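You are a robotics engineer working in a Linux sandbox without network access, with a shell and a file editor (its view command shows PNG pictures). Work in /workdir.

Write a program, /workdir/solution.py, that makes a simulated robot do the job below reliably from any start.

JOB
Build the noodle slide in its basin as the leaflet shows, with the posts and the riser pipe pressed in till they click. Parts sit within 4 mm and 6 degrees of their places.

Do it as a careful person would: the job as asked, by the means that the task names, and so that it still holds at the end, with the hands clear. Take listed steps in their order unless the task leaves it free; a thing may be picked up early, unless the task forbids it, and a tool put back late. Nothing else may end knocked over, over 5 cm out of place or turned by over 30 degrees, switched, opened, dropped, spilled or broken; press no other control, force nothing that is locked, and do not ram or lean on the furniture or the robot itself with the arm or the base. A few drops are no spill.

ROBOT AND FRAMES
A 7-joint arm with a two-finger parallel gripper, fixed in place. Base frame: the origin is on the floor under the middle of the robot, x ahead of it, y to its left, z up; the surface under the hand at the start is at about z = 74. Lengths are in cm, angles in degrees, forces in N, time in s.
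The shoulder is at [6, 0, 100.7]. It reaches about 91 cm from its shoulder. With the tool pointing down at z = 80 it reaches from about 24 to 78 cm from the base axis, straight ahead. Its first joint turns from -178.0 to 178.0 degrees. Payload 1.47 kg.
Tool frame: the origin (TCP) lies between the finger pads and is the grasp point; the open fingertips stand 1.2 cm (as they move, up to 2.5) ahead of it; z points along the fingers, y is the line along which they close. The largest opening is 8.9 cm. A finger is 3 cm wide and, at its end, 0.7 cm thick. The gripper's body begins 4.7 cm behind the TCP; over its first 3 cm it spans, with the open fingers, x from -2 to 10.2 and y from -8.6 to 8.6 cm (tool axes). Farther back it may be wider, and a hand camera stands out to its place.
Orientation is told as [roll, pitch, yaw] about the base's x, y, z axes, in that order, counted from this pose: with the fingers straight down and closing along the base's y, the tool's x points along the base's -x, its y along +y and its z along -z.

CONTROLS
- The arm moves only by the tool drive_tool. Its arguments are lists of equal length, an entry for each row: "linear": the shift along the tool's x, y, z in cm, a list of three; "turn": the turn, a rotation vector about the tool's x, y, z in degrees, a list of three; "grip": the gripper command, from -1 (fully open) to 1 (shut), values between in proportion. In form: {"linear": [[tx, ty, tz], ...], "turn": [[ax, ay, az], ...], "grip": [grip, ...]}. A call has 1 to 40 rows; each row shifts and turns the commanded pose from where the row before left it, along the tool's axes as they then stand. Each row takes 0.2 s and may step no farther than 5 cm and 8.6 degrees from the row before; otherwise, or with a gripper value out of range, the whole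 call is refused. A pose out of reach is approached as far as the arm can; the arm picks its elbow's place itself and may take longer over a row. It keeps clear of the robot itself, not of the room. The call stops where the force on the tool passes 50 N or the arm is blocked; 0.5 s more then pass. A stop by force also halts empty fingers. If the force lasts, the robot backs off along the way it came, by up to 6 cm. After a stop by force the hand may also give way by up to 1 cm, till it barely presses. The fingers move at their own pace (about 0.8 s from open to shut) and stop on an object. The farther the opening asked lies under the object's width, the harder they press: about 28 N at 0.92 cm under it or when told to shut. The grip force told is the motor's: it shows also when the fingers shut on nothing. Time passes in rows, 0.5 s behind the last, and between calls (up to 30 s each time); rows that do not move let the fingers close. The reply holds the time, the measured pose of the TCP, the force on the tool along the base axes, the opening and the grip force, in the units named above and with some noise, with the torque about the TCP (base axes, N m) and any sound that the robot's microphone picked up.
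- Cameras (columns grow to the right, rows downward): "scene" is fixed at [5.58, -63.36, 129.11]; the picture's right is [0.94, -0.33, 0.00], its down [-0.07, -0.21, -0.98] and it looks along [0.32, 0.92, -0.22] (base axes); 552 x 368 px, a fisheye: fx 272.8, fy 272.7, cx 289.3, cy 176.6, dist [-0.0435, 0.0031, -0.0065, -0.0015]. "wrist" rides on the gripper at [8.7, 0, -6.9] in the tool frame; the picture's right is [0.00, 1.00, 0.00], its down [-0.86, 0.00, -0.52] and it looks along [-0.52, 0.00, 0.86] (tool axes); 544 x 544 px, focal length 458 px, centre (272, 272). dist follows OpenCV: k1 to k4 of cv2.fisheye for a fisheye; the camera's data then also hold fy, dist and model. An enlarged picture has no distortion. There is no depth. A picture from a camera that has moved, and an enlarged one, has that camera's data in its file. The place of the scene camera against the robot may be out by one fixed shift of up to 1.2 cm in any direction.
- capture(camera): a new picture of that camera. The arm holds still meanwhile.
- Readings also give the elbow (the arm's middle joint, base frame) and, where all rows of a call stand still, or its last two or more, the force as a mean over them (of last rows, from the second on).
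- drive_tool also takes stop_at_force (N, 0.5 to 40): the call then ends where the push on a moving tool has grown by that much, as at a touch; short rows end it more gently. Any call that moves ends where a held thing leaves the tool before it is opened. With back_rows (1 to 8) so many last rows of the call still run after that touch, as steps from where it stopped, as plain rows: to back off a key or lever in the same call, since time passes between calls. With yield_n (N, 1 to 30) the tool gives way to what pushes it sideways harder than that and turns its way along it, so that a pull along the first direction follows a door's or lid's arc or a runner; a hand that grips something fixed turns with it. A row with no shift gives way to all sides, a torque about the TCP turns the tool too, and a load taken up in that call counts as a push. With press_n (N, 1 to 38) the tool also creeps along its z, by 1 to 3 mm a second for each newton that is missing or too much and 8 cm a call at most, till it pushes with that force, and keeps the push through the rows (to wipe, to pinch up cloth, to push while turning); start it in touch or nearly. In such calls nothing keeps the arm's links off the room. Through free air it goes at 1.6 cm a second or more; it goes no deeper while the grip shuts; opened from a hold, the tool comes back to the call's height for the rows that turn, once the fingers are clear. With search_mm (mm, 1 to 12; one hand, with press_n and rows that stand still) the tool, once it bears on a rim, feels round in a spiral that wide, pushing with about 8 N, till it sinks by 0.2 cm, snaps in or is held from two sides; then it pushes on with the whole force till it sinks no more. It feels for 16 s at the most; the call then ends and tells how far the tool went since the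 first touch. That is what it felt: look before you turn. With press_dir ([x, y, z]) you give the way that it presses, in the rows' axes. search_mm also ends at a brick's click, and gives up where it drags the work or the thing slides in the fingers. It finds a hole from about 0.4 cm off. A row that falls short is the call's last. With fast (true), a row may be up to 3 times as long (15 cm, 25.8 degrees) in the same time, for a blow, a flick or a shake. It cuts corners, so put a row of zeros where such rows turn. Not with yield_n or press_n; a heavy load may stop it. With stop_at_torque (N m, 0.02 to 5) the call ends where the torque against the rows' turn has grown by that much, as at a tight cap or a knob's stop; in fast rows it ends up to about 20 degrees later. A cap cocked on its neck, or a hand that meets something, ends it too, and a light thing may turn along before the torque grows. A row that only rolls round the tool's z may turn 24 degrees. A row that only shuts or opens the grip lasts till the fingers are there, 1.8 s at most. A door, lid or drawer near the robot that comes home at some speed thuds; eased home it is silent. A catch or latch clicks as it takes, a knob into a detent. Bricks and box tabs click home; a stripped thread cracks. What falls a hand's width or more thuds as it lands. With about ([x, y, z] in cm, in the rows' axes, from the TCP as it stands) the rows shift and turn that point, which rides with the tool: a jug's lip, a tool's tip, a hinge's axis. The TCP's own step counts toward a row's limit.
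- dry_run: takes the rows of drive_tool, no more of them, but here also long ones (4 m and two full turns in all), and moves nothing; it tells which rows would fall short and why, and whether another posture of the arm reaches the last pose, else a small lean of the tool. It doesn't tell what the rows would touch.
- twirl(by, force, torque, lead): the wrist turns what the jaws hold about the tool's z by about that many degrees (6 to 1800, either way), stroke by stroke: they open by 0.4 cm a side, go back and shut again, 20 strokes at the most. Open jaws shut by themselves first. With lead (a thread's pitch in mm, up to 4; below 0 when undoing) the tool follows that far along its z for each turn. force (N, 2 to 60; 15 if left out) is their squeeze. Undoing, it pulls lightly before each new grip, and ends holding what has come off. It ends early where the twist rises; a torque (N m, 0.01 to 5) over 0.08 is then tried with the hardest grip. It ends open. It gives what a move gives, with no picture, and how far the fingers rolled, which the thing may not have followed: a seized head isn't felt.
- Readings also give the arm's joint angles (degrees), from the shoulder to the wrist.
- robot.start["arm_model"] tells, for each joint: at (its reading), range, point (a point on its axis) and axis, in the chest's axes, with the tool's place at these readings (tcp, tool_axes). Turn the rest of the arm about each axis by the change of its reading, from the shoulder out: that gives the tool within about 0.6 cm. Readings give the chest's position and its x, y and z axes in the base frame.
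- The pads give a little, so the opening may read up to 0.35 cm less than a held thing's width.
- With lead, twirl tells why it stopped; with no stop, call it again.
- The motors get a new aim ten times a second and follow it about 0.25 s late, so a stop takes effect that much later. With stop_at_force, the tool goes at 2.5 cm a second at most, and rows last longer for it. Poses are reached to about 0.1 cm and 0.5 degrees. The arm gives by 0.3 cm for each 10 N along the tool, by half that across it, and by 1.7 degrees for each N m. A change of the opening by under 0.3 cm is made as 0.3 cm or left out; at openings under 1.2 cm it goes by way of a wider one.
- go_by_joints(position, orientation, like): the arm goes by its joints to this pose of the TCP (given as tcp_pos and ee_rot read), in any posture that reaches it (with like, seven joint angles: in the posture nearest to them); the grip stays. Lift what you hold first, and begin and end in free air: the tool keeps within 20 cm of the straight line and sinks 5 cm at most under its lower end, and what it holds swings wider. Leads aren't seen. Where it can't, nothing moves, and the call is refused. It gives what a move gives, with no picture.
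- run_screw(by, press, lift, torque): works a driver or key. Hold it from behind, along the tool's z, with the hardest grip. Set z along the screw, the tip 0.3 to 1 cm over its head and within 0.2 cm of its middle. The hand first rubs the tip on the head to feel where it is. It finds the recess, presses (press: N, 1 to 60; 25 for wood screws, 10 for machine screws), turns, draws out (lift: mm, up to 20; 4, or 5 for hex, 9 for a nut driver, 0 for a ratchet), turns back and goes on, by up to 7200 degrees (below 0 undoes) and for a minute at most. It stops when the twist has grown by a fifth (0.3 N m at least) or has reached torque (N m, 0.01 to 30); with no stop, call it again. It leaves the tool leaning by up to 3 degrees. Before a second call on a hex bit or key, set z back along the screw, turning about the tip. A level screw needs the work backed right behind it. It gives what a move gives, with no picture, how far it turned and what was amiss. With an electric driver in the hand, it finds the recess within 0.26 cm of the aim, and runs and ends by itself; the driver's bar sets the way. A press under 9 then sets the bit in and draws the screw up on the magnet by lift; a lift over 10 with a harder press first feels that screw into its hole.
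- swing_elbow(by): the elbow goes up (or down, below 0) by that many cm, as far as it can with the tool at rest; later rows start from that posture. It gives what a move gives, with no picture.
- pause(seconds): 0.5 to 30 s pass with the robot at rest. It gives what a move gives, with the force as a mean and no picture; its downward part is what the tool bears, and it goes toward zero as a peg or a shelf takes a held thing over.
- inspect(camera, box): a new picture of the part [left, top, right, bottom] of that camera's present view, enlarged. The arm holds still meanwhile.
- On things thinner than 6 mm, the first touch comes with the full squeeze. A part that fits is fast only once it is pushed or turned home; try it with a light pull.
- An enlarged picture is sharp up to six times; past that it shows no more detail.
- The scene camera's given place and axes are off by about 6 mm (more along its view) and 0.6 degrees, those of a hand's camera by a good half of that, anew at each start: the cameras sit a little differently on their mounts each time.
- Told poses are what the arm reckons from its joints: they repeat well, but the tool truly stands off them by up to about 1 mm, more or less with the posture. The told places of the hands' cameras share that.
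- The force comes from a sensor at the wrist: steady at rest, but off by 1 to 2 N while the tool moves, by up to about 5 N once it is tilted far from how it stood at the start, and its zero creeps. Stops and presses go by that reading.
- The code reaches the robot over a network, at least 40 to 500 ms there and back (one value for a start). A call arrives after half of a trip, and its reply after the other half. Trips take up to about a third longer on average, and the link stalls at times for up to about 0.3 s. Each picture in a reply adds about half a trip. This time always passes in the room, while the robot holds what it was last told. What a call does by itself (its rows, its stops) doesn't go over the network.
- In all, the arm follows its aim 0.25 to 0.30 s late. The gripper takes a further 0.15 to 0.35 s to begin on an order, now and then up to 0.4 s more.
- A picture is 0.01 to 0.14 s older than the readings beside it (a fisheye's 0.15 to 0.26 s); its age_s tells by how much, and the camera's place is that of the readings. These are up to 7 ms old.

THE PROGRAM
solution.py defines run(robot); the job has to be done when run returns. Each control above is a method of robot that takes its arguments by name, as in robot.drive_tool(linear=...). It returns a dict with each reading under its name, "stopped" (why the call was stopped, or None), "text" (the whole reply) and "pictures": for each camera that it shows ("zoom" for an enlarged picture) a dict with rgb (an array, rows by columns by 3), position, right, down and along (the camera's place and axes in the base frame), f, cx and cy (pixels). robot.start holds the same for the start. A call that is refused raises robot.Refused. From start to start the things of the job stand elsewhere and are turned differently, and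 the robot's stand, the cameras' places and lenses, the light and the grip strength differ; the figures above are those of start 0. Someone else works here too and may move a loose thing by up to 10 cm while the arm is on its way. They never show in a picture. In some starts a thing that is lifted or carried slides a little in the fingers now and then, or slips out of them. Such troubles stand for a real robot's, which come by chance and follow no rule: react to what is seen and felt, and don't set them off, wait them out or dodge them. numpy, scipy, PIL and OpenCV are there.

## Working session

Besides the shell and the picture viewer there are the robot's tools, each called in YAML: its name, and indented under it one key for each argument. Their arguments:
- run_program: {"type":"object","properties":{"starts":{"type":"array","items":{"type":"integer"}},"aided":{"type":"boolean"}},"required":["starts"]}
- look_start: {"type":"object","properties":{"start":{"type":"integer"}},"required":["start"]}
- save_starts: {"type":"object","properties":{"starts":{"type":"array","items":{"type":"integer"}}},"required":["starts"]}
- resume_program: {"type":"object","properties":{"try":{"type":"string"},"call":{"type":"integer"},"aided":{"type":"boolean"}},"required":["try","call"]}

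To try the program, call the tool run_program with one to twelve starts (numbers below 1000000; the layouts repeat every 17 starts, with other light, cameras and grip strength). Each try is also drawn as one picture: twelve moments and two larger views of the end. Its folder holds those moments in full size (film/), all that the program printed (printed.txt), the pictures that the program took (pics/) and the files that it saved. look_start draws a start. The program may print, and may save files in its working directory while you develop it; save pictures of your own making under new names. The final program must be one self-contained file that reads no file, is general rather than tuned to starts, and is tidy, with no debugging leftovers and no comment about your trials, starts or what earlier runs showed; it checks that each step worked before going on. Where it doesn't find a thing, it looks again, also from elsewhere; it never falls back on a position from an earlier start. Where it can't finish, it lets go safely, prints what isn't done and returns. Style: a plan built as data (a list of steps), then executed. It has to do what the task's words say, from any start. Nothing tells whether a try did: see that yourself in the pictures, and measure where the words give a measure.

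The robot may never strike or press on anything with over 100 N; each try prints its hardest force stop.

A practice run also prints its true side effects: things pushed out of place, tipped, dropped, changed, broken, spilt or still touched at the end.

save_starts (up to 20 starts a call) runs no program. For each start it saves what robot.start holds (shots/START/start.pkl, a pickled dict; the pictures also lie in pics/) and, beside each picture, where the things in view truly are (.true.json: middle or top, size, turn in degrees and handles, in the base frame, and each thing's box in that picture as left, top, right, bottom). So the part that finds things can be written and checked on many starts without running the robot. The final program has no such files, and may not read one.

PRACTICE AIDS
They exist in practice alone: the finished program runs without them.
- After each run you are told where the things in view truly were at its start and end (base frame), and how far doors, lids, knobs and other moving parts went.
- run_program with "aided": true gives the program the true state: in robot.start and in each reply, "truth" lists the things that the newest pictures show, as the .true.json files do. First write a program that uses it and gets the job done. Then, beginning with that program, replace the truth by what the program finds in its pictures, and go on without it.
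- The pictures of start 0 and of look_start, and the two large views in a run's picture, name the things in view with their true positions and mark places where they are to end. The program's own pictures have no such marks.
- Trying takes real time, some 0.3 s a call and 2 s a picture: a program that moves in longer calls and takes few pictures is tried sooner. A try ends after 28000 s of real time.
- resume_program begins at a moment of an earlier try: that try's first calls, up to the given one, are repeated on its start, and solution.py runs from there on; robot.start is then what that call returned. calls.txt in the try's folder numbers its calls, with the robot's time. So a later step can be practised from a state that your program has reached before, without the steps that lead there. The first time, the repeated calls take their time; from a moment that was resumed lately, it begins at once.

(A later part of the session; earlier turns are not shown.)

run_program:
  starts: [5,7,8,9,10,13]
  aided: true

```text
start 5: the program ran to its end; ended at 1548 s after 714 calls; force stops 0; side effects: none; picture: runs/021_start5/film.png
truly, at the start (base frame, cm): noodle basin middle [51.0, 4.8, 76.1], turned -94.0 degrees; long chute middle [44.0, 29.8, 76.7], turned -8.0 degrees; short chute middle [53.7, 45.5, 76.5], turned 180.0 degrees; long chute middle [49.1, 38.1, 76.7], turned 178.0 degrees; relish dish middle [32.4, 41.1, 75.6], turned -133.0 degrees; relish dish middle [27.9, 31.5, 75.6], turned 119.0 degrees; relish dish middle [53.6, 56.6, 75.6], turned 31.0 degrees; pump screen middle [38.8, -33.4, 75.8], turned 146.0 degrees; water pump middle [64.8, -46.8, 77.6], turned -152.0 degrees; pump spout middle [40.3, 53.6, 75.8], turned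 -164.0 degrees; noodle strainer middle [36.8, -22.8, 76.2], turned -5.0 degrees; short post middle [72.3, -36.4, 75.0], turned -150.0 degrees; short post middle [47.5, -43.3, 75.0], turned -39.0 degrees; medium post middle [54.4, -31.3, 80.0], turned -101.0 degrees; medium post middle [61.9, -20.0, 80.0], turned -101.0 degrees; tall post middle [60.9, -24.9, 82.3], turned -101.0 degrees
truly, at the end (base frame, cm): noodle basin middle [50.3, 4.0, 76.1], turned -92.0 degrees; long chute middle [43.3, 1.0, 81.8], turned 88.0 degrees; short chute middle [52.1, -7.8, 86.7], turned 178.0 degrees; long chute middle [57.3, 4.2, 91.3], turned -92.0 degrees; relish dish middle [50.6, 8.0, 79.2], turned 67.0 degrees; relish dish middle [50.4, 2.9, 79.2], turned -151.0 degrees; relish dish middle [50.2, -2.3, 79.2], turned -103.0 degrees; pump screen middle [57.8, 17.3, 76.6], turned 167.0 degrees; water pump middle [57.9, 17.3, 78.4], turned -97.0 degrees; pump spout middle [57.8, 15.4, 97.0], turned -93.0 degrees; noodle strainer middle [44.6, 15.4, 77.0], turned 104.0 degrees; medium post middle [55.5, -8.0, 80.1], turned -111.0 degrees; medium post middle [48.7, -7.8, 80.1], turned 172.0 degrees; tall post middle [57.2, -1.4, 82.3], turned -28.0 degrees; tall post middle [57.5, 9.6, 82.3], turned -66.0 degrees; riser pipe middle [57.9, 17.3, 88.7], turned 0.0 degrees
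Trying again: the short post does not click.
Trying again: the short post does not click.
The noodle slide is built.
VERIFY 0.27 cm 3.0 deg spout (0.1 -0.02 -0.25) 3deg

start 7: the program ran to its end; ended at 1406 s after 759 calls; force stops 0; side effects: none; picture: runs/021_start7/film.png
truly, at the start (base frame, cm): noodle basin middle [46.5, 20.5, 76.1], turned -79.0 degrees; long chute middle [44.4, 45.2, 76.7], turned -179.0 degrees; short chute middle [37.4, 67.3, 76.5], turned 148.0 degrees; long chute middle [44.7, 52.9, 76.7], turned -176.0 degrees; relish dish middle [25.6, 35.8, 75.6], turned -149.0 degrees; relish dish middle [24.7, 65.4, 75.6], turned -78.0 degrees; relish dish middle [21.5, 54.2, 75.6], turned 35.0 degrees; pump screen middle [31.6, -21.5, 75.8], turned -45.0 degrees; water pump middle [70.1, -20.7, 77.6], turned 38.0 degrees; pump spout middle [54.9, 63.4, 75.8], turned 165.0 degrees; noodle strainer middle [38.7, -8.9, 76.2], turned -88.0 degrees; short post middle [42.3, -28.1, 75.0], turned -32.0 degrees; short post middle [60.9, -7.3, 75.0], turned 155.0 degrees; medium post middle [48.1, -17.5, 80.0], turned -90.0 degrees; medium post middle [53.3, -5.0, 80.0], turned -90.0 degrees; tall post middle [53.3, -10.0, 82.3], turned -90.0 degrees
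truly, at the end (base frame, cm): noodle basin middle [46.5, 20.5, 76.1], turned -79.0 degrees; long chute middle [40.4, 15.9, 81.8], turned 101.0 degrees; short chute middle [50.8, 9.4, 86.7], turned -169.0 degrees; long chute middle [53.4, 22.2, 91.3], turned -79.0 degrees; relish dish middle [47.8, 14.1, 79.2], turned 136.0 degrees; relish dish middle [45.9, 24.4, 79.2], turned -156.0 degrees; relish dish middle [46.8, 19.4, 79.2], turned 38.0 degrees; pump screen middle [50.8, 35.2, 76.6], turned 79.0 degrees; water pump middle [50.7, 35.2, 78.4], turned 94.0 degrees; pump spout middle [51.1, 33.3, 97.0], turned -79.0 degrees; noodle strainer middle [38.3, 30.2, 77.0], turned 68.0 degrees; short post middle [39.3, 21.3, 77.6], turned -156.0 degrees; short post middle [41.4, 10.5, 77.6], turned 33.0 degrees; medium post middle [54.2, 9.9, 80.1], turned -75.0 degrees; medium post middle [47.5, 8.7, 80.1], turned -159.0 degrees; tall post middle [54.4, 16.7, 82.3], turned -15.0 degrees
Trying again: the short post does not click.
Trying again: the long chute is not where it was.
Trying again: it slipped out of the fingers.
Trying again: it slipped out of the fingers.
The noodle slide is built.
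VERIFY 0.25 cm 4.0 deg spout (-0.04 0.01 -0.25) 4deg

start 8: the program ran to its end; ended at 1285 s after 656 calls; force stops 0; side effects: none; picture: runs/021_start8/film.png
truly, at the start (base frame, cm): noodle basin middle [42.9, 15.3, 76.1], turned -91.0 degrees; long chute middle [59.9, 30.6, 76.7], turned -90.0 degrees; short chute middle [61.6, 62.9, 76.5], turned 70.0 degrees; long chute middle [50.7, 47.5, 76.7], turned 180.0 degrees; relish dish middle [41.4, 54.6, 75.6], turned 65.0 degrees; relish dish middle [36.6, 65.7, 75.6], turned 76.0 degrees; relish dish middle [34.0, 46.0, 75.6], turned 164.0 degrees; pump screen middle [60.3, -34.3, 75.8], turned 131.0 degrees; water pump middle [66.0, -15.1, 77.6], turned -140.0 degrees; pump spout middle [44.5, 39.6, 75.8], turned -169.0 degrees; noodle strainer middle [35.5, -14.9, 76.2], turned -120.0 degrees; short post middle [59.4, 6.8, 75.0], turned -15.0 degrees; short post middle [40.6, -25.3, 75.0], turned 83.0 degrees; medium post middle [53.1, -22.5, 80.0], turned -90.0 degrees; medium post middle [58.3, -10.0, 80.0], turned -90.0 degrees; tall post middle [58.3, -15.0, 82.3], turned -90.0 degrees
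truly, at the end (base frame, cm): noodle basin middle [42.6, 15.0, 76.1], turned -90.0 degrees; long chute middle [49.6, 15.3, 91.3], turned -90.0 degrees; short chute middle [44.6, 3.2, 86.7], turned 180.0 degrees; long chute middle [35.6, 11.7, 81.8], turned 90.0 degrees; relish dish middle [42.7, 13.8, 79.2], turned 52.0 degrees; relish dish middle [42.6, 8.7, 79.2], turned -162.0 degrees; relish dish middle [42.7, 19.0, 79.2], turned 113.0 degrees; pump screen middle [49.6, 28.4, 76.6], turned -82.0 degrees; water pump middle [49.7, 28.4, 78.4], turned -56.0 degrees; pump spout middle [49.7, 26.5, 97.0], turned -89.0 degrees; noodle strainer middle [36.5, 26.3, 77.0], turned 2.0 degrees; medium post middle [48.1, 3.2, 80.1], turned -111.0 degrees; medium post middle [41.3, 3.2, 80.1], turned -163.0 degrees; tall post middle [49.6, 9.8, 82.3], turned -15.0 degrees; tall post middle [49.6, 20.8, 82.3], turned -60.0 degrees; riser pipe middle [49.7, 28.4, 88.7], turned 28.0 degrees
Trying again: the screen is not where it was.
Trying again: the short post does not click.
Trying again: the short post does not click.
The noodle slide is built.
VERIFY 0.32 cm 4.0 deg spout (0.1 -0.17 -0.25) 4deg

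start 9: the program ran to its end; ended at 1139 s after 619 calls; force stops 0; side effects: none; picture: runs/021_start9/film.png
truly, at the start (base frame, cm): noodle basin middle [48.5, 15.5, 76.1], turned -88.0 degrees; long chute middle [52.3, 39.6, 76.7], turned 176.0 degrees; short chute middle [64.0, 56.4, 76.5], turned -172.0 degrees; long chute middle [50.7, 47.5, 76.7], turned 180.0 degrees; relish dish middle [31.2, 31.9, 75.6], turned -49.0 degrees; relish dish middle [32.9, 65.3, 75.6], turned -15.0 degrees; relish dish middle [28.6, 45.9, 75.6], turned -84.0 degrees; pump screen middle [32.7, -15.3, 75.8], turned -128.0 degrees; water pump middle [30.7, -26.1, 77.6], turned -78.0 degrees; pump spout middle [41.5, 62.0, 75.8], turned -156.0 degrees; noodle strainer middle [43.3, -14.5, 76.2], turned -91.0 degrees; short post middle [73.0, -17.9, 75.0], turned -159.0 degrees; short post middle [69.0, -30.3, 75.0], turned -135.0 degrees; medium post middle [54.6, -21.4, 80.0], turned -90.0 degrees; medium post middle [59.7, -8.9, 80.0], turned -90.0 degrees; tall post middle [59.8, -13.9, 82.3], turned -90.0 degrees
truly, at the end (base frame, cm): noodle basin middle [48.5, 15.5, 76.1], turned -88.0 degrees; long chute middle [55.5, 16.1, 91.3], turned -88.0 degrees; short chute middle [50.9, 3.7, 86.7], turned -178.0 degrees; long chute middle [41.6, 11.9, 81.8], turned 92.0 degrees; relish dish middle [48.8, 9.1, 79.2], turned 30.0 degrees; relish dish middle [48.6, 14.3, 79.2], turned -27.0 degrees; relish dish middle [48.4, 19.5, 79.2], turned -169.0 degrees; pump screen middle [55.1, 29.2, 76.6], turned -22.0 degrees; water pump middle [55.1, 29.2, 78.4], turned 3.0 degrees; pump spout middle [55.1, 27.3, 97.0], turned -89.0 degrees; noodle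 strainer middle [41.9, 26.4, 77.0], turned -154.0 degrees; medium post middle [54.4, 3.8, 80.1], turned -113.0 degrees; medium post middle [47.6, 3.6, 80.1], turned -170.0 degrees; tall post middle [55.7, 10.5, 82.3], turned -22.0 degrees; tall post middle [55.3, 21.5, 82.3], turned -58.0 degrees; riser pipe middle [55.1, 29.2, 88.7], turned 22.0 degrees
Trying again: the pump is not where it was.
Trying again: the short post does not click.
The noodle slide is built.
VERIFY 0.27 cm 4.0 deg spout (0.01 -0.11 -0.25) 4deg

start 10: the program ran to its end; ended at 1268 s after 701 calls; force stops 0; side effects: none; picture: runs/021_start10/film.png
truly, at the start (base frame, cm): noodle basin middle [47.2, 12.4, 76.1], turned 20.0 degrees; long chute middle [50.7, 34.5, 76.7], turned 180.0 degrees; short chute middle [61.2, 59.7, 76.5], turned 108.0 degrees; long chute middle [51.6, 41.5, 76.7], turned -175.0 degrees; relish dish middle [48.6, 51.5, 75.6], turned 111.0 degrees; relish dish middle [33.4, 42.2, 75.6], turned -116.0 degrees; relish dish middle [38.7, 53.1, 75.6], turned 91.0 degrees; pump screen middle [31.3, -30.2, 75.8], turned -20.0 degrees; water pump middle [44.6, -26.4, 77.6], turned 92.0 degrees; pump spout middle [40.3, 62.4, 75.8], turned -94.0 degrees; noodle strainer middle [34.8, -15.2, 76.2], turned 117.0 degrees; short post middle [51.3, -9.7, 75.0], turned 21.0 degrees; short post middle [63.9, -21.0, 75.0], turned 144.0 degrees; medium post middle [56.0, -15.9, 80.0], turned -90.0 degrees; tall post middle [56.0, -20.9, 82.3], turned -90.0 degrees; tall post middle [56.0, -25.9, 82.3], turned -90.0 degrees
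truly, at the end (base frame, cm): noodle basin middle [46.8, 11.5, 76.1], turned 20.0 degrees; long chute middle [44.0, 17.9, 91.3], turned 20.0 degrees; short chute middle [57.2, 17.5, 86.7], turned -70.0 degrees; long chute middle [52.3, 6.0, 81.8], turned -160.0 degrees; relish dish middle [43.1, 10.2, 79.2], turned 20.0 degrees; relish dish middle [52.8, 13.8, 79.2], turned -103.0 degrees; relish dish middle [47.9, 11.9, 79.2], turned 31.0 degrees; pump screen middle [31.8, 13.5, 76.6], turned -10.0 degrees; water pump middle [31.8, 13.5, 78.4], turned 170.0 degrees; pump spout middle [33.5, 14.1, 97.0], turned 21.0 degrees; noodle strainer middle [38.5, 1.9, 77.0], turned 158.0 degrees; medium post middle [56.0, 20.7, 80.1], turned -45.0 degrees; medium post middle [58.3, 14.3, 80.1], turned -180.0 degrees; tall post middle [49.2, 19.9, 82.3], turned -46.0 degrees; tall post middle [38.9, 16.1, 82.3], turned 18.0 degrees; riser pipe middle [31.8, 13.5, 88.7], turned 22.0 degrees
Trying again: the short post does not click.
Trying again: the short post does not click.
Trying again: the short chute is not where it was.
The noodle slide is built.
VERIFY 0.26 cm 3.0 deg spout (0.06 0.01 -0.25) 3deg

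start 13: the program ran to its end; ended at 1327 s after 744 calls; force stops 0; side effects: none; picture: runs/021_start13/film.png
truly, at the start (base frame, cm): noodle basin middle [44.4, 15.9, 76.1], turned -91.0 degrees; long chute middle [49.1, 39.8, 76.7], turned 176.0 degrees; short chute middle [44.5, 66.0, 76.5], turned 175.0 degrees; long chute middle [45.3, 48.8, 76.7], turned -178.0 degrees; relish dish middle [38.8, 56.8, 75.6], turned 115.0 degrees; relish dish middle [25.0, 23.6, 75.6], turned -111.0 degrees; relish dish middle [27.9, 45.1, 75.6], turned 1.0 degrees; pump screen middle [59.2, -35.5, 75.8], turned 62.0 degrees; water pump middle [30.9, -25.3, 77.6], turned 62.0 degrees; pump spout middle [30.0, 61.9, 75.8], turned -101.0 degrees; noodle strainer middle [31.0, -15.7, 76.2], turned -4.0 degrees; short post middle [59.8, -5.4, 75.4], turned 73.0 degrees; short post middle [28.0, -4.2, 75.0], turned -15.0 degrees; medium post middle [48.0, -19.4, 80.0], turned -108.0 degrees; medium post middle [56.9, -9.2, 80.0], turned -108.0 degrees; tall post middle [55.3, -13.9, 82.3], turned -108.0 degrees
truly, at the end (base frame, cm): noodle basin middle [44.5, 15.8, 76.1], turned -90.0 degrees; long chute middle [51.5, 16.1, 91.3], turned -90.0 degrees; short chute middle [46.6, 4.0, 86.7], turned 180.0 degrees; long chute middle [37.5, 12.5, 81.8], turned 90.0 degrees; relish dish middle [44.5, 19.8, 79.2], turned 14.0 degrees; relish dish middle [44.5, 14.6, 79.2], turned -62.0 degrees; relish dish middle [44.5, 9.4, 79.2], turned 26.0 degrees; pump screen middle [51.5, 29.3, 76.6], turned 174.0 degrees; water pump middle [51.4, 29.4, 78.4], turned -135.0 degrees; pump spout middle [51.4, 27.5, 97.0], turned -90.0 degrees; noodle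 strainer middle [38.4, 27.0, 77.0], turned 132.0 degrees; medium post middle [49.9, 4.0, 80.1], turned -107.0 degrees; medium post middle [43.1, 4.0, 80.1], turned -165.0 degrees; tall post middle [51.5, 21.6, 82.3], turned 88.0 degrees; tall post middle [51.4, 10.6, 82.3], turned -27.0 degrees; riser pipe middle [51.4, 29.4, 88.7], turned 34.0 degrees
Trying again: the screen is not where it was.
Trying again: it slipped out of the fingers.
Trying again: it slipped out of the fingers.
Trying again: there is no clear way.
Trying again: the short post does not click.
Trying again: it slipped out of the fingers.
The noodle slide is built.
VERIFY 0.27 cm 4.0 deg spout (-0.1 0.03 -0.25) 4deg
```

```bash
cd /workdir; grep -h END runs/021_*/log.txt; grep -h -E "pressed|searched \(" runs/021_*/log.txt | grep snap | awk '{print $3, ($3=="pressed"?$4:"")}' | sort | uniq -c; grep -A3 -h "slipped\|no clear" runs/021_start{7,13}/log.txt | cut -c1-210; ls start0/pics shots/0/pics; cat start0/pics/000_wrist.json | head -c 1500
```

```text
#701 1268s END 1959 cpu 225 MB 564
#744 1326s END 2175 cpu 248 MB 671
#714 1547s END 2382 cpu 222 MB 602
#759 1406s END 2130 cpu 233 MB 561
#656 1285s END 2055 cpu 225 MB 628
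#619 1138s END 1779 cpu 194 MB 610
     31 pressed 22
     11 searched 
#579 1084s TROUBLE it slipped out of the fingers F: [-0.3, -0.3, -1.0] | w: 3.67 | stopped in row 5: the held thing left the tool; the commanded pose is now the measured one
#594 1110s match long chute (53.49 50.29 76.74) 0.00 [s1.0 c0.96 e0.87 k0.99] TRUE-EST (0.01 0.01 -0.04) tilt 0 dyaw -0.1
#594 1110s match long chute (53.63 52.24 76.14) 77.00 [s1.0 c0.35 e0.37 k0.37] TRUE-EST (-0.13 -1.94 0.56) tilt 0 dyaw -4.4
#594 1110s match long chute (53.49 50.3 76.74) 0.15 [s1.0 c0.96 e0.87 k0.99] TRUE-EST (0.01 0 -0.04) tilt 0 dyaw -0.1
--
#669 1247s TROUBLE it slipped out of the fingers F: [0.3, 1.2, -0.8] | w: 0.0 | stopped: the held thing left the tool; the commanded pose is now the measured one
#683 1266s match spout (52.83 -9.31 75.8) 0.00 [s1.0 c0.87 e0.47 k0.68] TRUE-EST (0.57 0.71 1.3) tilt 56 dyaw 1.0
#683 1266s match spout (52.81 -9.33 75.8) 180.00 [s0.8 c0.85 e0.39 k0.60] TRUE-EST (0.59 0.73 1.3) tilt 56 dyaw 2.6
#683 1266s match spout (53.37 -8.52 77.14) 55.74 [s1.0 c0.98 e0.79 k0.93] TRUE-EST (0.03 -0.08 -0.04) tilt 56 dyaw -0.6
--
#131 232s TROUBLE it slipped out of the fingers F: [0.1, 0.2, -0.3] | w: 0.0 | stopped in row 2: the held thing left the tool; the commanded pose is now the measured one
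#144 248s match pump (28.36 -29.8 77.65) 0.00 [s1.0 c0.85 e0.26 k0.60] TRUE-EST (-0.86 -1 -1.25) tilt 90
#144 248s match pump (27.56 -30.85 76.37) 90.00 [s1.0 c0.98 e0.77 k0.99] TRUE-EST (-0.06 0.05 0.03) tilt 90
#144 248s match pump (27.56 -30.83 76.26) 90.21 [s1.0 c0.98 e0.83 k0.99] TRUE-EST (-0.06 0.03 0.14) tilt 90
--
#159 276s TROUBLE it slipped out of the fingers F: [0.3, 0.3, 0.4] | mean force: [0.55, -0.13, -0.04] | w: 2.5 | stopped in row 1: the held thing left the tool; the commanded pose is now the measured one
#169 292s update pump (0.32 0.62 -0.13) [s1.0 c0.98 e0.80 k0.99] TRUE-EST (-0.04 0.05 0.05) tilt 90
#169 292s STEP pump 6.54 2.50 30 goal
#173 298s update pump (-0.03 -0.11 0) [s1.0 c0.98 e0.68 k1.00] TRUE-EST (0 0.16 -0.07) tilt 90
--
#271 456s TROUBLE there is no clear way F: [0.4, 0.1, -0.1] | w: 6.83
#279 468s update short post (-0.08 -0.02 -0.14) [s1.0 c0.95 e0.82 k1.00] TRUE-EST (-0.06 0.02 0.14) tilt 90
#279 468s STEP short post 14.58 2.00 31 stage 0
#283 494s update short post (-0.05 -0.16 0) [s1.0 c0.93 e0.56 k0.74] TRUE-EST (-0.01 0.18 -0.03) tilt 90
--
#634 1138s TROUBLE it slipped out of the fingers F: [1.6, 0.2, -0.6] | w: 2.5 | stopped in row 5: the held thing left the tool; the commanded pose is now the measured one
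#647 1158s match short chute (44.67 66.22 76.55) 0.00 [s1.0 c1.00 e0.85 k0.99] TRUE-EST (-0.17 -0.12 -0.05) tilt 0 dyaw -0.3
#647 1158s match short chute None None [s0.0 c0.00 e0.00 k0.00]
#647 1158s match short chute (44.66 66.24 76.62) 0.89 [s1.0 c0.99 e0.85 k0.99] TRUE-EST (-0.16 -0.14 -0.12) tilt 0 dyaw -0.4
shots/0/pics:
000_scene.json
000_scene.png
000_scene.true.json
000_wrist.json
000_wrist.png
000_wrist.true.json

start0/pics:
000_scene.json
000_scene.png
000_wrist.json
000_wrist.png
{"position": [28.36, 10.57, 111.9], "right": [-0.0015, 1.0, -0.0006], "down": [0.8558, 0.0016, 0.5173], "along": [0.5173, 0.0002, -0.8558], "f": 457.7, "cx": 272.0, "cy": 272.0, "age_s": 0.045}
```

View /workdir/start0/pics/000_wrist.png

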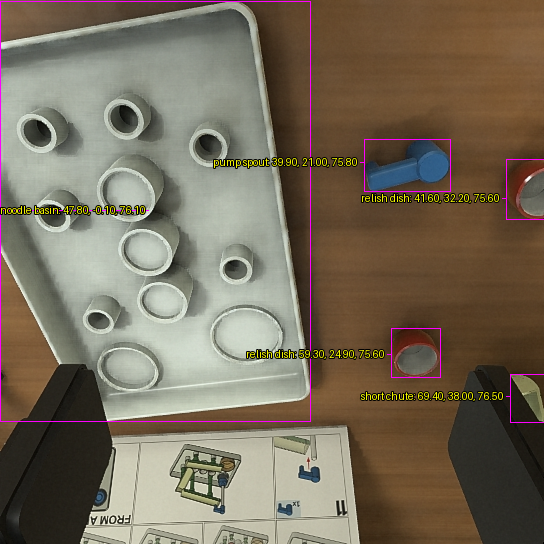

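```bash
cd /workdir && cat build.sh && wc -l src/*.py dev/z_dev.py && ./build.sh final && wc solution.py && python3 -m pyflakes solution.py; python3 -c "import ast;ast.parse(open('/workdir/solution.py').read())"; awk 'length>120' solution.py | wc -l
```

```text
#!/bin/bash
cd /workdir
if [ "$1" = final ]; then cat src/*.py | grep -vE '^\s*(log\(|dev_picture\(|for view in views: dev_picture)' > solution.py
else cat src/*.py dev/z_dev.py > solution.py; fi
[ -n "$2" ] && cat "$2" >> solution.py
python -c "exec(compile(open('/workdir/solution.py').read(),'s','exec'))"
    71 src/a_base.py
    69 src/b_arm.py
   205 src/c_shapes.py
   443 src/d_vision.py
   189 src/e_world.py
   362 src/f_planner.py
    94 src/g_hand.py
   420 src/h_builder.py
    41 src/i_plan.py
    12 src/j_run.py
    63 dev/z_dev.py
  1969 total
 1881 11124 95951 solution.py
12
python3.13: No module named pyflakes
```

```bash
cd /workdir && cat src/a_base.py src/b_arm.py src/c_shapes.py
```

```text
"""Builds the noodle slide: finds the parts with the wrist camera and fits them in the leaflet's order.

Lengths are in cm, angles in degrees, forces in N. A pose is a 4 x 4 matrix.
"""
import re
from collections import Counter
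from dataclasses import dataclass, field
from functools import lru_cache
from itertools import cycle, product

import cv2
import numpy as np
from scipy.optimize import least_squares
from scipy.spatial import cKDTree
from scipy.spatial.transform import Rotation

TABLE = 74.0
X, Y, Z = np.eye(3)
inv, norm = np.linalg.inv, np.linalg.norm


# ---------------------------------------------------------------- poses

def spin(axis, degrees):
    turn, along = np.radians(degrees)[..., None, None], np.outer(axis, axis)
    return along + np.cos(turn) * (np.eye(3) - along) + np.sin(turn) * np.cross(np.eye(3), axis)


def pose(place=(0, 0, 0), turn=np.eye(3)):
    T = np.eye(4)
    T[:3, :3], T[:3, 3] = turn, place
    return T


def shift(x=0.0, y=0.0, z=0.0):
    return pose((x, y, z))


def about(axis, degrees):
    return pose(turn=spin(axis, degrees))


def twist(six):
    return pose(six[:3], Rotation.from_rotvec(six[3:], degrees=True).as_matrix())


def untwist(T):
    return np.r_[T[:3, 3], Rotation.from_matrix(T[:3, :3]).as_rotvec(degrees=True)]


def apply(T, points):
    return points @ T[:3, :3].T + T[:3, 3]


def apart(A, B):
    """The distance and the angle between two poses."""
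    six = untwist(inv(A) @ B)
    return norm(six[:3]), norm(six[3:])


def angle(a, b):
    return np.degrees(np.arctan2(norm(np.cross(a, b)), np.dot(a, b)))


def heading(vector):
    return np.degrees(np.arctan2(vector[..., 1], vector[..., 0]))


def wrap(degrees):
    return (degrees + 180) % 360 - 180


# ---------------------------------------------------------------- the arm's kinematics

class Arm:
    """Kinematics from the robot's own arm model, for postures with the elbow up and the third joint at zero."""
    LOW = np.array([-150, -75, -1, 14, -115, -70, -158])
    HIGH = np.array([150, 105, 1, 175, 115, 160, 158])

    def __init__(self, start):
        model, chest = start["arm_model"], np.array(start["chest position"])
        self.points, self.axes = np.array(model["point"]) + chest, np.array(model["axis"])
        self.axes /= norm(self.axes, axis=1)[:, None]
        self.tool = pose(model["tcp"] + chest, Rotation.from_matrix(np.transpose(model["tool_axes"])).as_matrix())
        self.tool, self.points, self.axes = (part[0] for part in self.forward(-np.array(model["at"])))
        self.shoulder = self.points[1]

    def forward(self, joints):
        """The tool's poses, and each joint's point and axis, for rows of joint angles."""
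        joints = np.atleast_2d(joints)
        T, points, axes = np.tile(np.eye(4), (len(joints), 1, 1)), [], []
        for point, axis, turn in zip(self.points, self.axes, joints.T):
            points.append(T[:, :3, :3] @ point + T[:, :3, 3])
            axes.append(T[:, :3, :3] @ axis)
            T[:, :3, :3] = T[:, :3, :3] @ spin(axis, turn)
            T[:, :3, 3] = points[-1] - T[:, :3, :3] @ point
        return T @ self.tool, np.stack(points, 1), np.stack(axes, 1)

    def _with_last_joint(self, poses, q7):
        """The joints that bring the wrist where q7 puts it, how far they miss being square, and the reach left."""
        moved = poses @ inv(self.tool)
        hand = moved[:, :3, :3] @ spin(self.axes[6], -q7)
        wrist = (moved[:, :3, :3] @ self.points[6] + moved[:, :3, 3]
                 + hand @ (self.points[5] - self.points[6]) - self.shoulder)
        upper, fore = (complex(v[2], v[0]) for v in (self.points[3] - self.shoulder, self.points[5] - self.points[3]))
        span = wrist[:, 2] + 1j * np.hypot(wrist[:, 0], wrist[:, 1])
        cosine = (abs(span) ** 2 + abs(upper) ** 2 - abs(fore) ** 2) / (2 * abs(span) * abs(upper))
        elbow = abs(upper) * np.exp(1j * (np.angle(span) - np.arccos(np.clip(cosine, -1, 1))))
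        q1, q2 = heading(wrist), np.angle(elbow / upper, deg=True)
        q4 = (np.angle((span - elbow) / fore, deg=True) - q2 + 90) % 360 - 90
        rest = (spin(Z, q1) @ spin(Y, q2 + q4)).transpose(0, 2, 1) @ hand
        q5 = np.degrees(np.arctan2(-rest[:, 0, 1], rest[:, 1, 1]))
        q6 = np.degrees(np.arctan2(-rest[:, 2, 0], rest[:, 2, 2]))
        return np.c_[q1, q2, 0 * q1, q4, q5, q6, q7], rest[:, 2, 1], abs(upper) + abs(fore) - abs(span)

    def inverse(self, poses):
        """Joint angles for each pose; NaN where it is out of easy reach."""
        poses, grid = np.reshape(poses, (-1, 4, 4)), np.linspace(-180, 180, 31)
        miss = self._with_last_joint(np.repeat(poses, len(grid), 0), np.tile(grid, len(poses)))[1]
        miss = miss.reshape(len(poses), len(grid))
        which, at = np.nonzero(miss[:, :-1] * miss[:, 1:] <= 0)
        low, high, at_low = grid[at], grid[at + 1], miss[which, at]
        for _ in range(10):
            joints, miss, slack = self._with_last_joint(poses[which], (low + high) / 2)
            beyond = miss * at_low > 0
            low, high = np.where(beyond, joints[:, 6], low), np.where(beyond, high, joints[:, 6])
        wrist_bent = abs(joints[:, 5]) > 10
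        good = np.flatnonzero((slack > 0.8) & wrist_bent & (joints > self.LOW).all(1) & (joints < self.HIGH).all(1))
        good = good[np.argsort(-abs(joints[good, 4]))]
        found = np.full((len(poses), 7), np.nan)
        found[which[good]] = joints[good]
        return found

    def spine(self, joints):
        """For each posture, the middles of balls that fill the forearm, its bow to one side, and the wrist."""
        _, points, axes = self.forward(joints)
        wrist, along, across = points[:, 5], axes[:, 4], axes[:, 5]
        return np.stack([wrist - back * along for back in (15, 20, 25, 30)]
                        + [wrist - back * along - 4 * across for back in (0, 4, 8, 12)]
                        + [wrist + 1.5 * across, (wrist + points[:, 6] - 9.7 * axes[:, 6]) / 2], 1)

# ---------------------------------------------------------------- shapes of the things

WOOD, GREEN, PALE, BLUE, RED, TAN, GREY, DARK, UNSEEN = range(9)


def lathe(profile, x=0.0, y=0.0, arc=360):
    """A grid of points: a profile of (radius, height) turned about an upright axis."""
    radius, height = np.array(profile, float).T
    turn = np.radians(np.arange(0, arc + 1, 11.25))
    return np.stack([x + np.outer(radius, np.cos(turn)), y + np.outer(radius, np.sin(turn)),
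                     np.outer(height, np.ones(len(turn)))], -1)


def rounded(profile, half_x, half_y, x=0.0, steps=4):
    """A grid of points: a profile of (offset, height) led round a rectangle; offset -1 is the middle."""
    offset, height = np.array(profile, float).T
    corner = np.r_[np.repeat(np.arange(4), steps + 1), 0]
    turn = np.radians(90 * corner + np.r_[np.tile(np.linspace(0, 90, steps + 1), 4), 0])
    ring = (offset >= 0)[:, None]
    return np.stack([x + ring * (np.outer(offset, np.cos(turn)) + half_x * np.array([1, -1, -1, 1])[corner]),
                     ring * (np.outer(offset, np.sin(turn)) + half_y * np.array([1, 1, -1, -1])[corner]),
                     np.outer(height, np.ones(len(turn)))], -1)


def block(half_x, half_y, low, high, x=0.0):
    return rounded([(-1, low), (0, low), (0, high), (-1, high)], half_x, half_y, x, 1)


def socket(outer, mouth, bore, top, x, y, floor=0.8):
    return lathe([(outer, 0.8), (outer, top), (mouth, top), (bore, top - 0.16), (bore, floor), (0, floor)], x, y)


class Shape:
    """A mesh made of coloured grids, with its edges and an even cloud of points on its faces."""

    def __init__(self, pieces, spacing=0.22):
        self.corners = np.concatenate([grid.reshape(-1, 3) for grid, _ in pieces])
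        faces, colours, first = [], [], 0
        for grid, colour in pieces:
            index = first + np.arange(grid.size // 3).reshape(grid.shape[:2])
            a, b, c, d = (part.ravel() for part in (index[:-1, :-1], index[:-1, 1:], index[1:, 1:], index[1:, :-1]))
            faces += [np.c_[a, b, c], np.c_[a, c, d]]
            colours += 2 * [np.repeat(np.broadcast_to(colour, len(grid) - 1), grid.shape[1] - 1)]
            first += index.size
        _, kept, same = np.unique(self.corners.round(4) + 0.0, axis=0, return_index=True, return_inverse=True)
        faces = kept[same.ravel()][np.concatenate(faces)]
        a, b, c = self.corners[faces].transpose(1, 0, 2)
        normals = np.cross(b - a, c - a)
        area = norm(normals, axis=1) / 2
        real = area > 1e-7
        self.faces, self.colours, area = faces[real], np.concatenate(colours)[real], area[real]
        self.normals = normals[real] / (2 * area[:, None])

        sides = np.sort(self.faces[:, [0, 1, 1, 2, 2, 0]].reshape(-1, 2), 1)
        self.edges, one = np.unique(sides, axis=0, return_index=True)
        other = len(sides) - 1 - np.unique(sides[::-1], axis=0, return_index=True)[1]
        self.beside = np.c_[one, other] // 3
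        self.sharp = np.einsum("ij,ij->i", *self.normals[self.beside.T]) < 0.8

        random = np.random.default_rng(0)
        face = random.choice(len(area), int(6 * area.sum() / spacing ** 2), p=area / area.sum())
        points = np.einsum("ij,ijk->ik", random.dirichlet([1, 1, 1], len(face)), self.corners[self.faces[face]])
        even = np.sort(np.unique(np.floor(points / spacing), axis=0, return_index=True)[1])
        self.points, self.point_faces = points[even], face[even]
        hull = np.r_[self.corners, self.points]
        self.cloud = hull[np.unique(np.floor(hull / 0.5), axis=0, return_index=True)[1]]
        self.low, self.high = self.corners.min(0), self.corners.max(0)
        self.middle = (self.low + self.high) / 2
        self.radius = norm(self.corners - self.middle, axis=1).max()

    def resting(self, turn):
        """The pose of the shape, so turned, with its middle over the origin and its lowest point at zero."""
        return shift(*-apply(turn, self.middle)[:2], -apply(turn, self.corners)[:, 2].min()) @ turn


def rod_shape(radius, length, colour):
    return Shape([(lathe([(0, 0), (0.8 * radius, 0), (radius, 0.2 * radius), (radius, length - 0.2 * radius),
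                          (0.8 * radius, length), (0, length)]), colour)])


def chute_shape(half, feet, rim):
    """A sloping half pipe on two sockets, closed at its high end (-x)."""
    outer, inner, back = 2.4, 2.1, 0.32 - half
    pipe = lathe([(0, -half), (outer, -half), (outer, half), (inner, half), (inner, back), (0, back)], arc=180)
    cut = np.array([[(-half, 0, 0), (back, 0, 0)], [(-half, outer, 0), (back, inner, 0)],
                    [(half, outer, 0), (half, inner, 0)]])
    slope = shift(z=rim) @ about(Y, 4)
    pieces = [(pipe[..., [2, 0, 1]] * [1, -1, -1], [PALE, GREEN, PALE, PALE, PALE]),
              (cut, PALE), (cut[:, ::-1] * [1, -1, 1], PALE)]
    return Shape([(apply(slope, grid), colour) for grid, colour in pieces]
                 + [(lathe([(0, 0), (1.43, 0), (1.43, rim - 2.25 - 0.07 * x), (0, rim - 2.25 - 0.07 * x)], x), GREEN)
                    for x in (-feet, feet)])


POST_SOCKETS = {"short": [(-2.2, -7), (8.8, -7)], "medium": [(11.8, 5.5), (11.8, -1.3)], "tall": [(-5.8, 7), (5.2, 7)]}
DISH_HOLDERS = [(-4, 0), (1.2, 0), (6.4, 0)]
PUMP_RING, STRAINER_RING = (-13.5, 7), (-11.2, -6.2)
RACK_SLOTS = [(x, 2.55) for x in (-7.5, -2.5, 2.5, 7.5)] + [(x, -2.6) for x in (-5, 0, 5)]
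FLOOR = 0.8

SHAPES = {
    "basin": Shape(
        [(rounded([(1.6, 0.1), (1.6, 4.25), (1.26, 4.25), (1.26, FLOOR), (-1, FLOOR)], 16.4, 10.4), GREY),
         (socket(3.21, 3.0, 2.85, 1.7, *PUMP_RING), GREY), (socket(3.71, 3.5, 3.35, 1.4, *STRAINER_RING), GREY)]
        + [(socket(1.45, 1.17, 1.02, 3.2, *at), GREY) for pair in POST_SOCKETS.values() for at in pair]
        + [(socket(2.26, 2.02, 1.87, 4.2, *at, floor=3.6), GREY) for at in DISH_HOLDERS], 0.3),
    "leaflet": Shape([(apply(shift(z=1) @ about(Y, 30), block(0.15, 21, 0, 29.7, 0.15)), GREY),
                      (block(9.8, 20, 0, 0.3, 10.2), GREY)], 0.45),
    "rack": Shape([(block(9.6, 4.75, 0, FLOOR), GREY)]
                  + [(socket(1.5, 1.25, 1.12, 2.7, *at), GREY) for at in RACK_SLOTS]),
    "strainer": Shape([(lathe([(0, 0), (3.22, 0), (3.22, 1.05), (4.5, 2.9), (4.5, 4.4), (4.2, 4.4), (4.2, 2.95),
                               (2.9, 1.1), (2.9, 0.3), (0, 0.3)]), TAN)]),
    "screen": Shape([(lathe([(2.45, 0), (2.77, 0), (2.77, 3.6), (2.45, 3.6), (2.45, 0)]),
                      [GREY, DARK, GREY, DARK])]),
    "pump": Shape([(lathe([(0, 0), (2.2, 0), (2.37, 0.17), (2.37, 5.18), (2.1, 5.45), (1.25, 5.45), (1.25, 7.3),
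                           (0.98, 7.3), (0.82, 7.14), (0.82, 5.5), (0, 5.5)]), BLUE)]),
    "dish": Shape([(lathe([(0, 0), (1.75, 0), (1.75, 0.65), (2.25, 1.4), (2.25, 3.2), (1.95, 3.2), (1.95, 1.4),
                           (1.45, 0.65), (1.45, 0.3), (0, 0.3)]), 5 * [RED] + 4 * [DARK])]),
    "short post": rod_shape(1.0, 5.5, GREEN),
    "medium post": rod_shape(1.0, 10.5, GREEN),
    "tall post": rod_shape(1.0, 15.0, GREEN),
    "riser": rod_shape(0.8, 16.8, GREY),
    "long chute": chute_shape(11.27, 5.5, 4.69),
    "short chute": chute_shape(8.0, 3.4, 4.55),
    "spout": Shape([(lathe([(0, 0), (1.3, 0), (1.3, 3.4), (1.1, 3.6), (0, 3.6)]), BLUE),
                    (lathe([(0, 0), (0.62, 0), (0.7, 2.4), (0, 2.4)], 4.23), BLUE),
                    (rounded([(-1, 2.1), (0.1, 2.1), (0.25, 2.25), (0.25, 3.2), (0.1, 3.35), (-1, 3.35)],
                             2.23, 0.55, 2.48, 2), BLUE)]),
}

RODS = ("riser", "tall post", "medium post", "short post")
CHUTES = ("long chute", "short chute")
FIXTURES = ("basin", "leaflet", "rack")
ROUND = RODS + ("strainer", "screen", "pump", "dish")
ENDS_ALIKE = RODS + ("screen",)
TILTS = {"strainer": (0, 66, 88, 180), "dish": (0, 70, 90, 180), "spout": (0, 90, -90, 180),
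         **dict.fromkeys(ENDS_ALIKE + ("pump",), (0, 90)), **dict.fromkeys(CHUTES, (0, 77, -77, 180)),
         **dict.fromkeys(FIXTURES, (0,))}


def rest_turns(kind):
    """The ways a thing can lie on the table, the upright one first."""
    return [about(Y if kind in ROUND else X, tilt) for tilt in TILTS[kind]]


def hand_boxes(opening):
    """Boxes (x, y, z from; x, y, z to) round the half of the hand with y > 0, in tool axes; the finger first."""
    pad, tip = opening / 2, fingertip(opening)
    return np.array([(-1.6, pad, tip - 4.15, 1.6, pad + 0.72, tip),
                     (-0.8, pad, tip - 4.2, 0.8, pad + 1.42, tip - 0.8),
                     (-1.4, pad, tip - 5.4, 1.4, pad + 1.8, tip - 4.0),
                     (-1.2, 0, -10, 1.2, pad + 3.4, tip - 4.7),
                     (-1.2, 0, -10, 1.2, 0.75 * pad + 6.1, tip - 5.9),
                     (-2.8, -1, -16, 3.4, 5.7, -4.3),
                     (-4.3, -1, -30, 4.3, 5.7, -7),
                     (-6.3, -1, -12.8, 0, 2.2, -7.8),
                     (7, -1, -11, 11.6, 2.6, -6.2),
                     (0, -1, -13.8, 9.5, 2, -8.7)])


def fingertip(opening):
    """How far the fingertips stand ahead of the TCP."""
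    return np.sqrt(5.5 ** 2 - (opening / 2 - 0.9) ** 2) - 2.98


@dataclass(eq=False)
class Thing:
    """A thing with its pose on another or in the base frame; sure tells whether its foot is known from its head."""
    kind: str
    local: np.ndarray
    on: object = None
    sure: bool = True

    @property
    def shape(self):
        return SHAPES[self.kind]

    @property
    def pose(self):
        return self.local if self.on is None else self.on.pose @ self.local

    @property
    def middle(self):
        return apply(self.pose, self.shape.middle)

    @property
    def tilt(self):
        return angle(self.pose[:3, 2], Z)


    @property
    def cloud(self):
        return apply(self.pose, self.shape.cloud)

    @property
    def end_for_end(self):
        """The pose with the ends swapped, in which the thing looks much the same."""
        if self.kind in CHUTES:
            pipe = shift(z=self.shape.high[2] - 0.07 * self.shape.high[0]) @ about(Y, 4)
            return self.pose @ pipe @ about(Z, 180) @ inv(pipe)
        return self.pose @ shift(z=self.shape.high[2]) @ about(Y, 180)

    def move_to(self, place):
        self.local = place if self.on is None else inv(self.on.pose) @ place
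```

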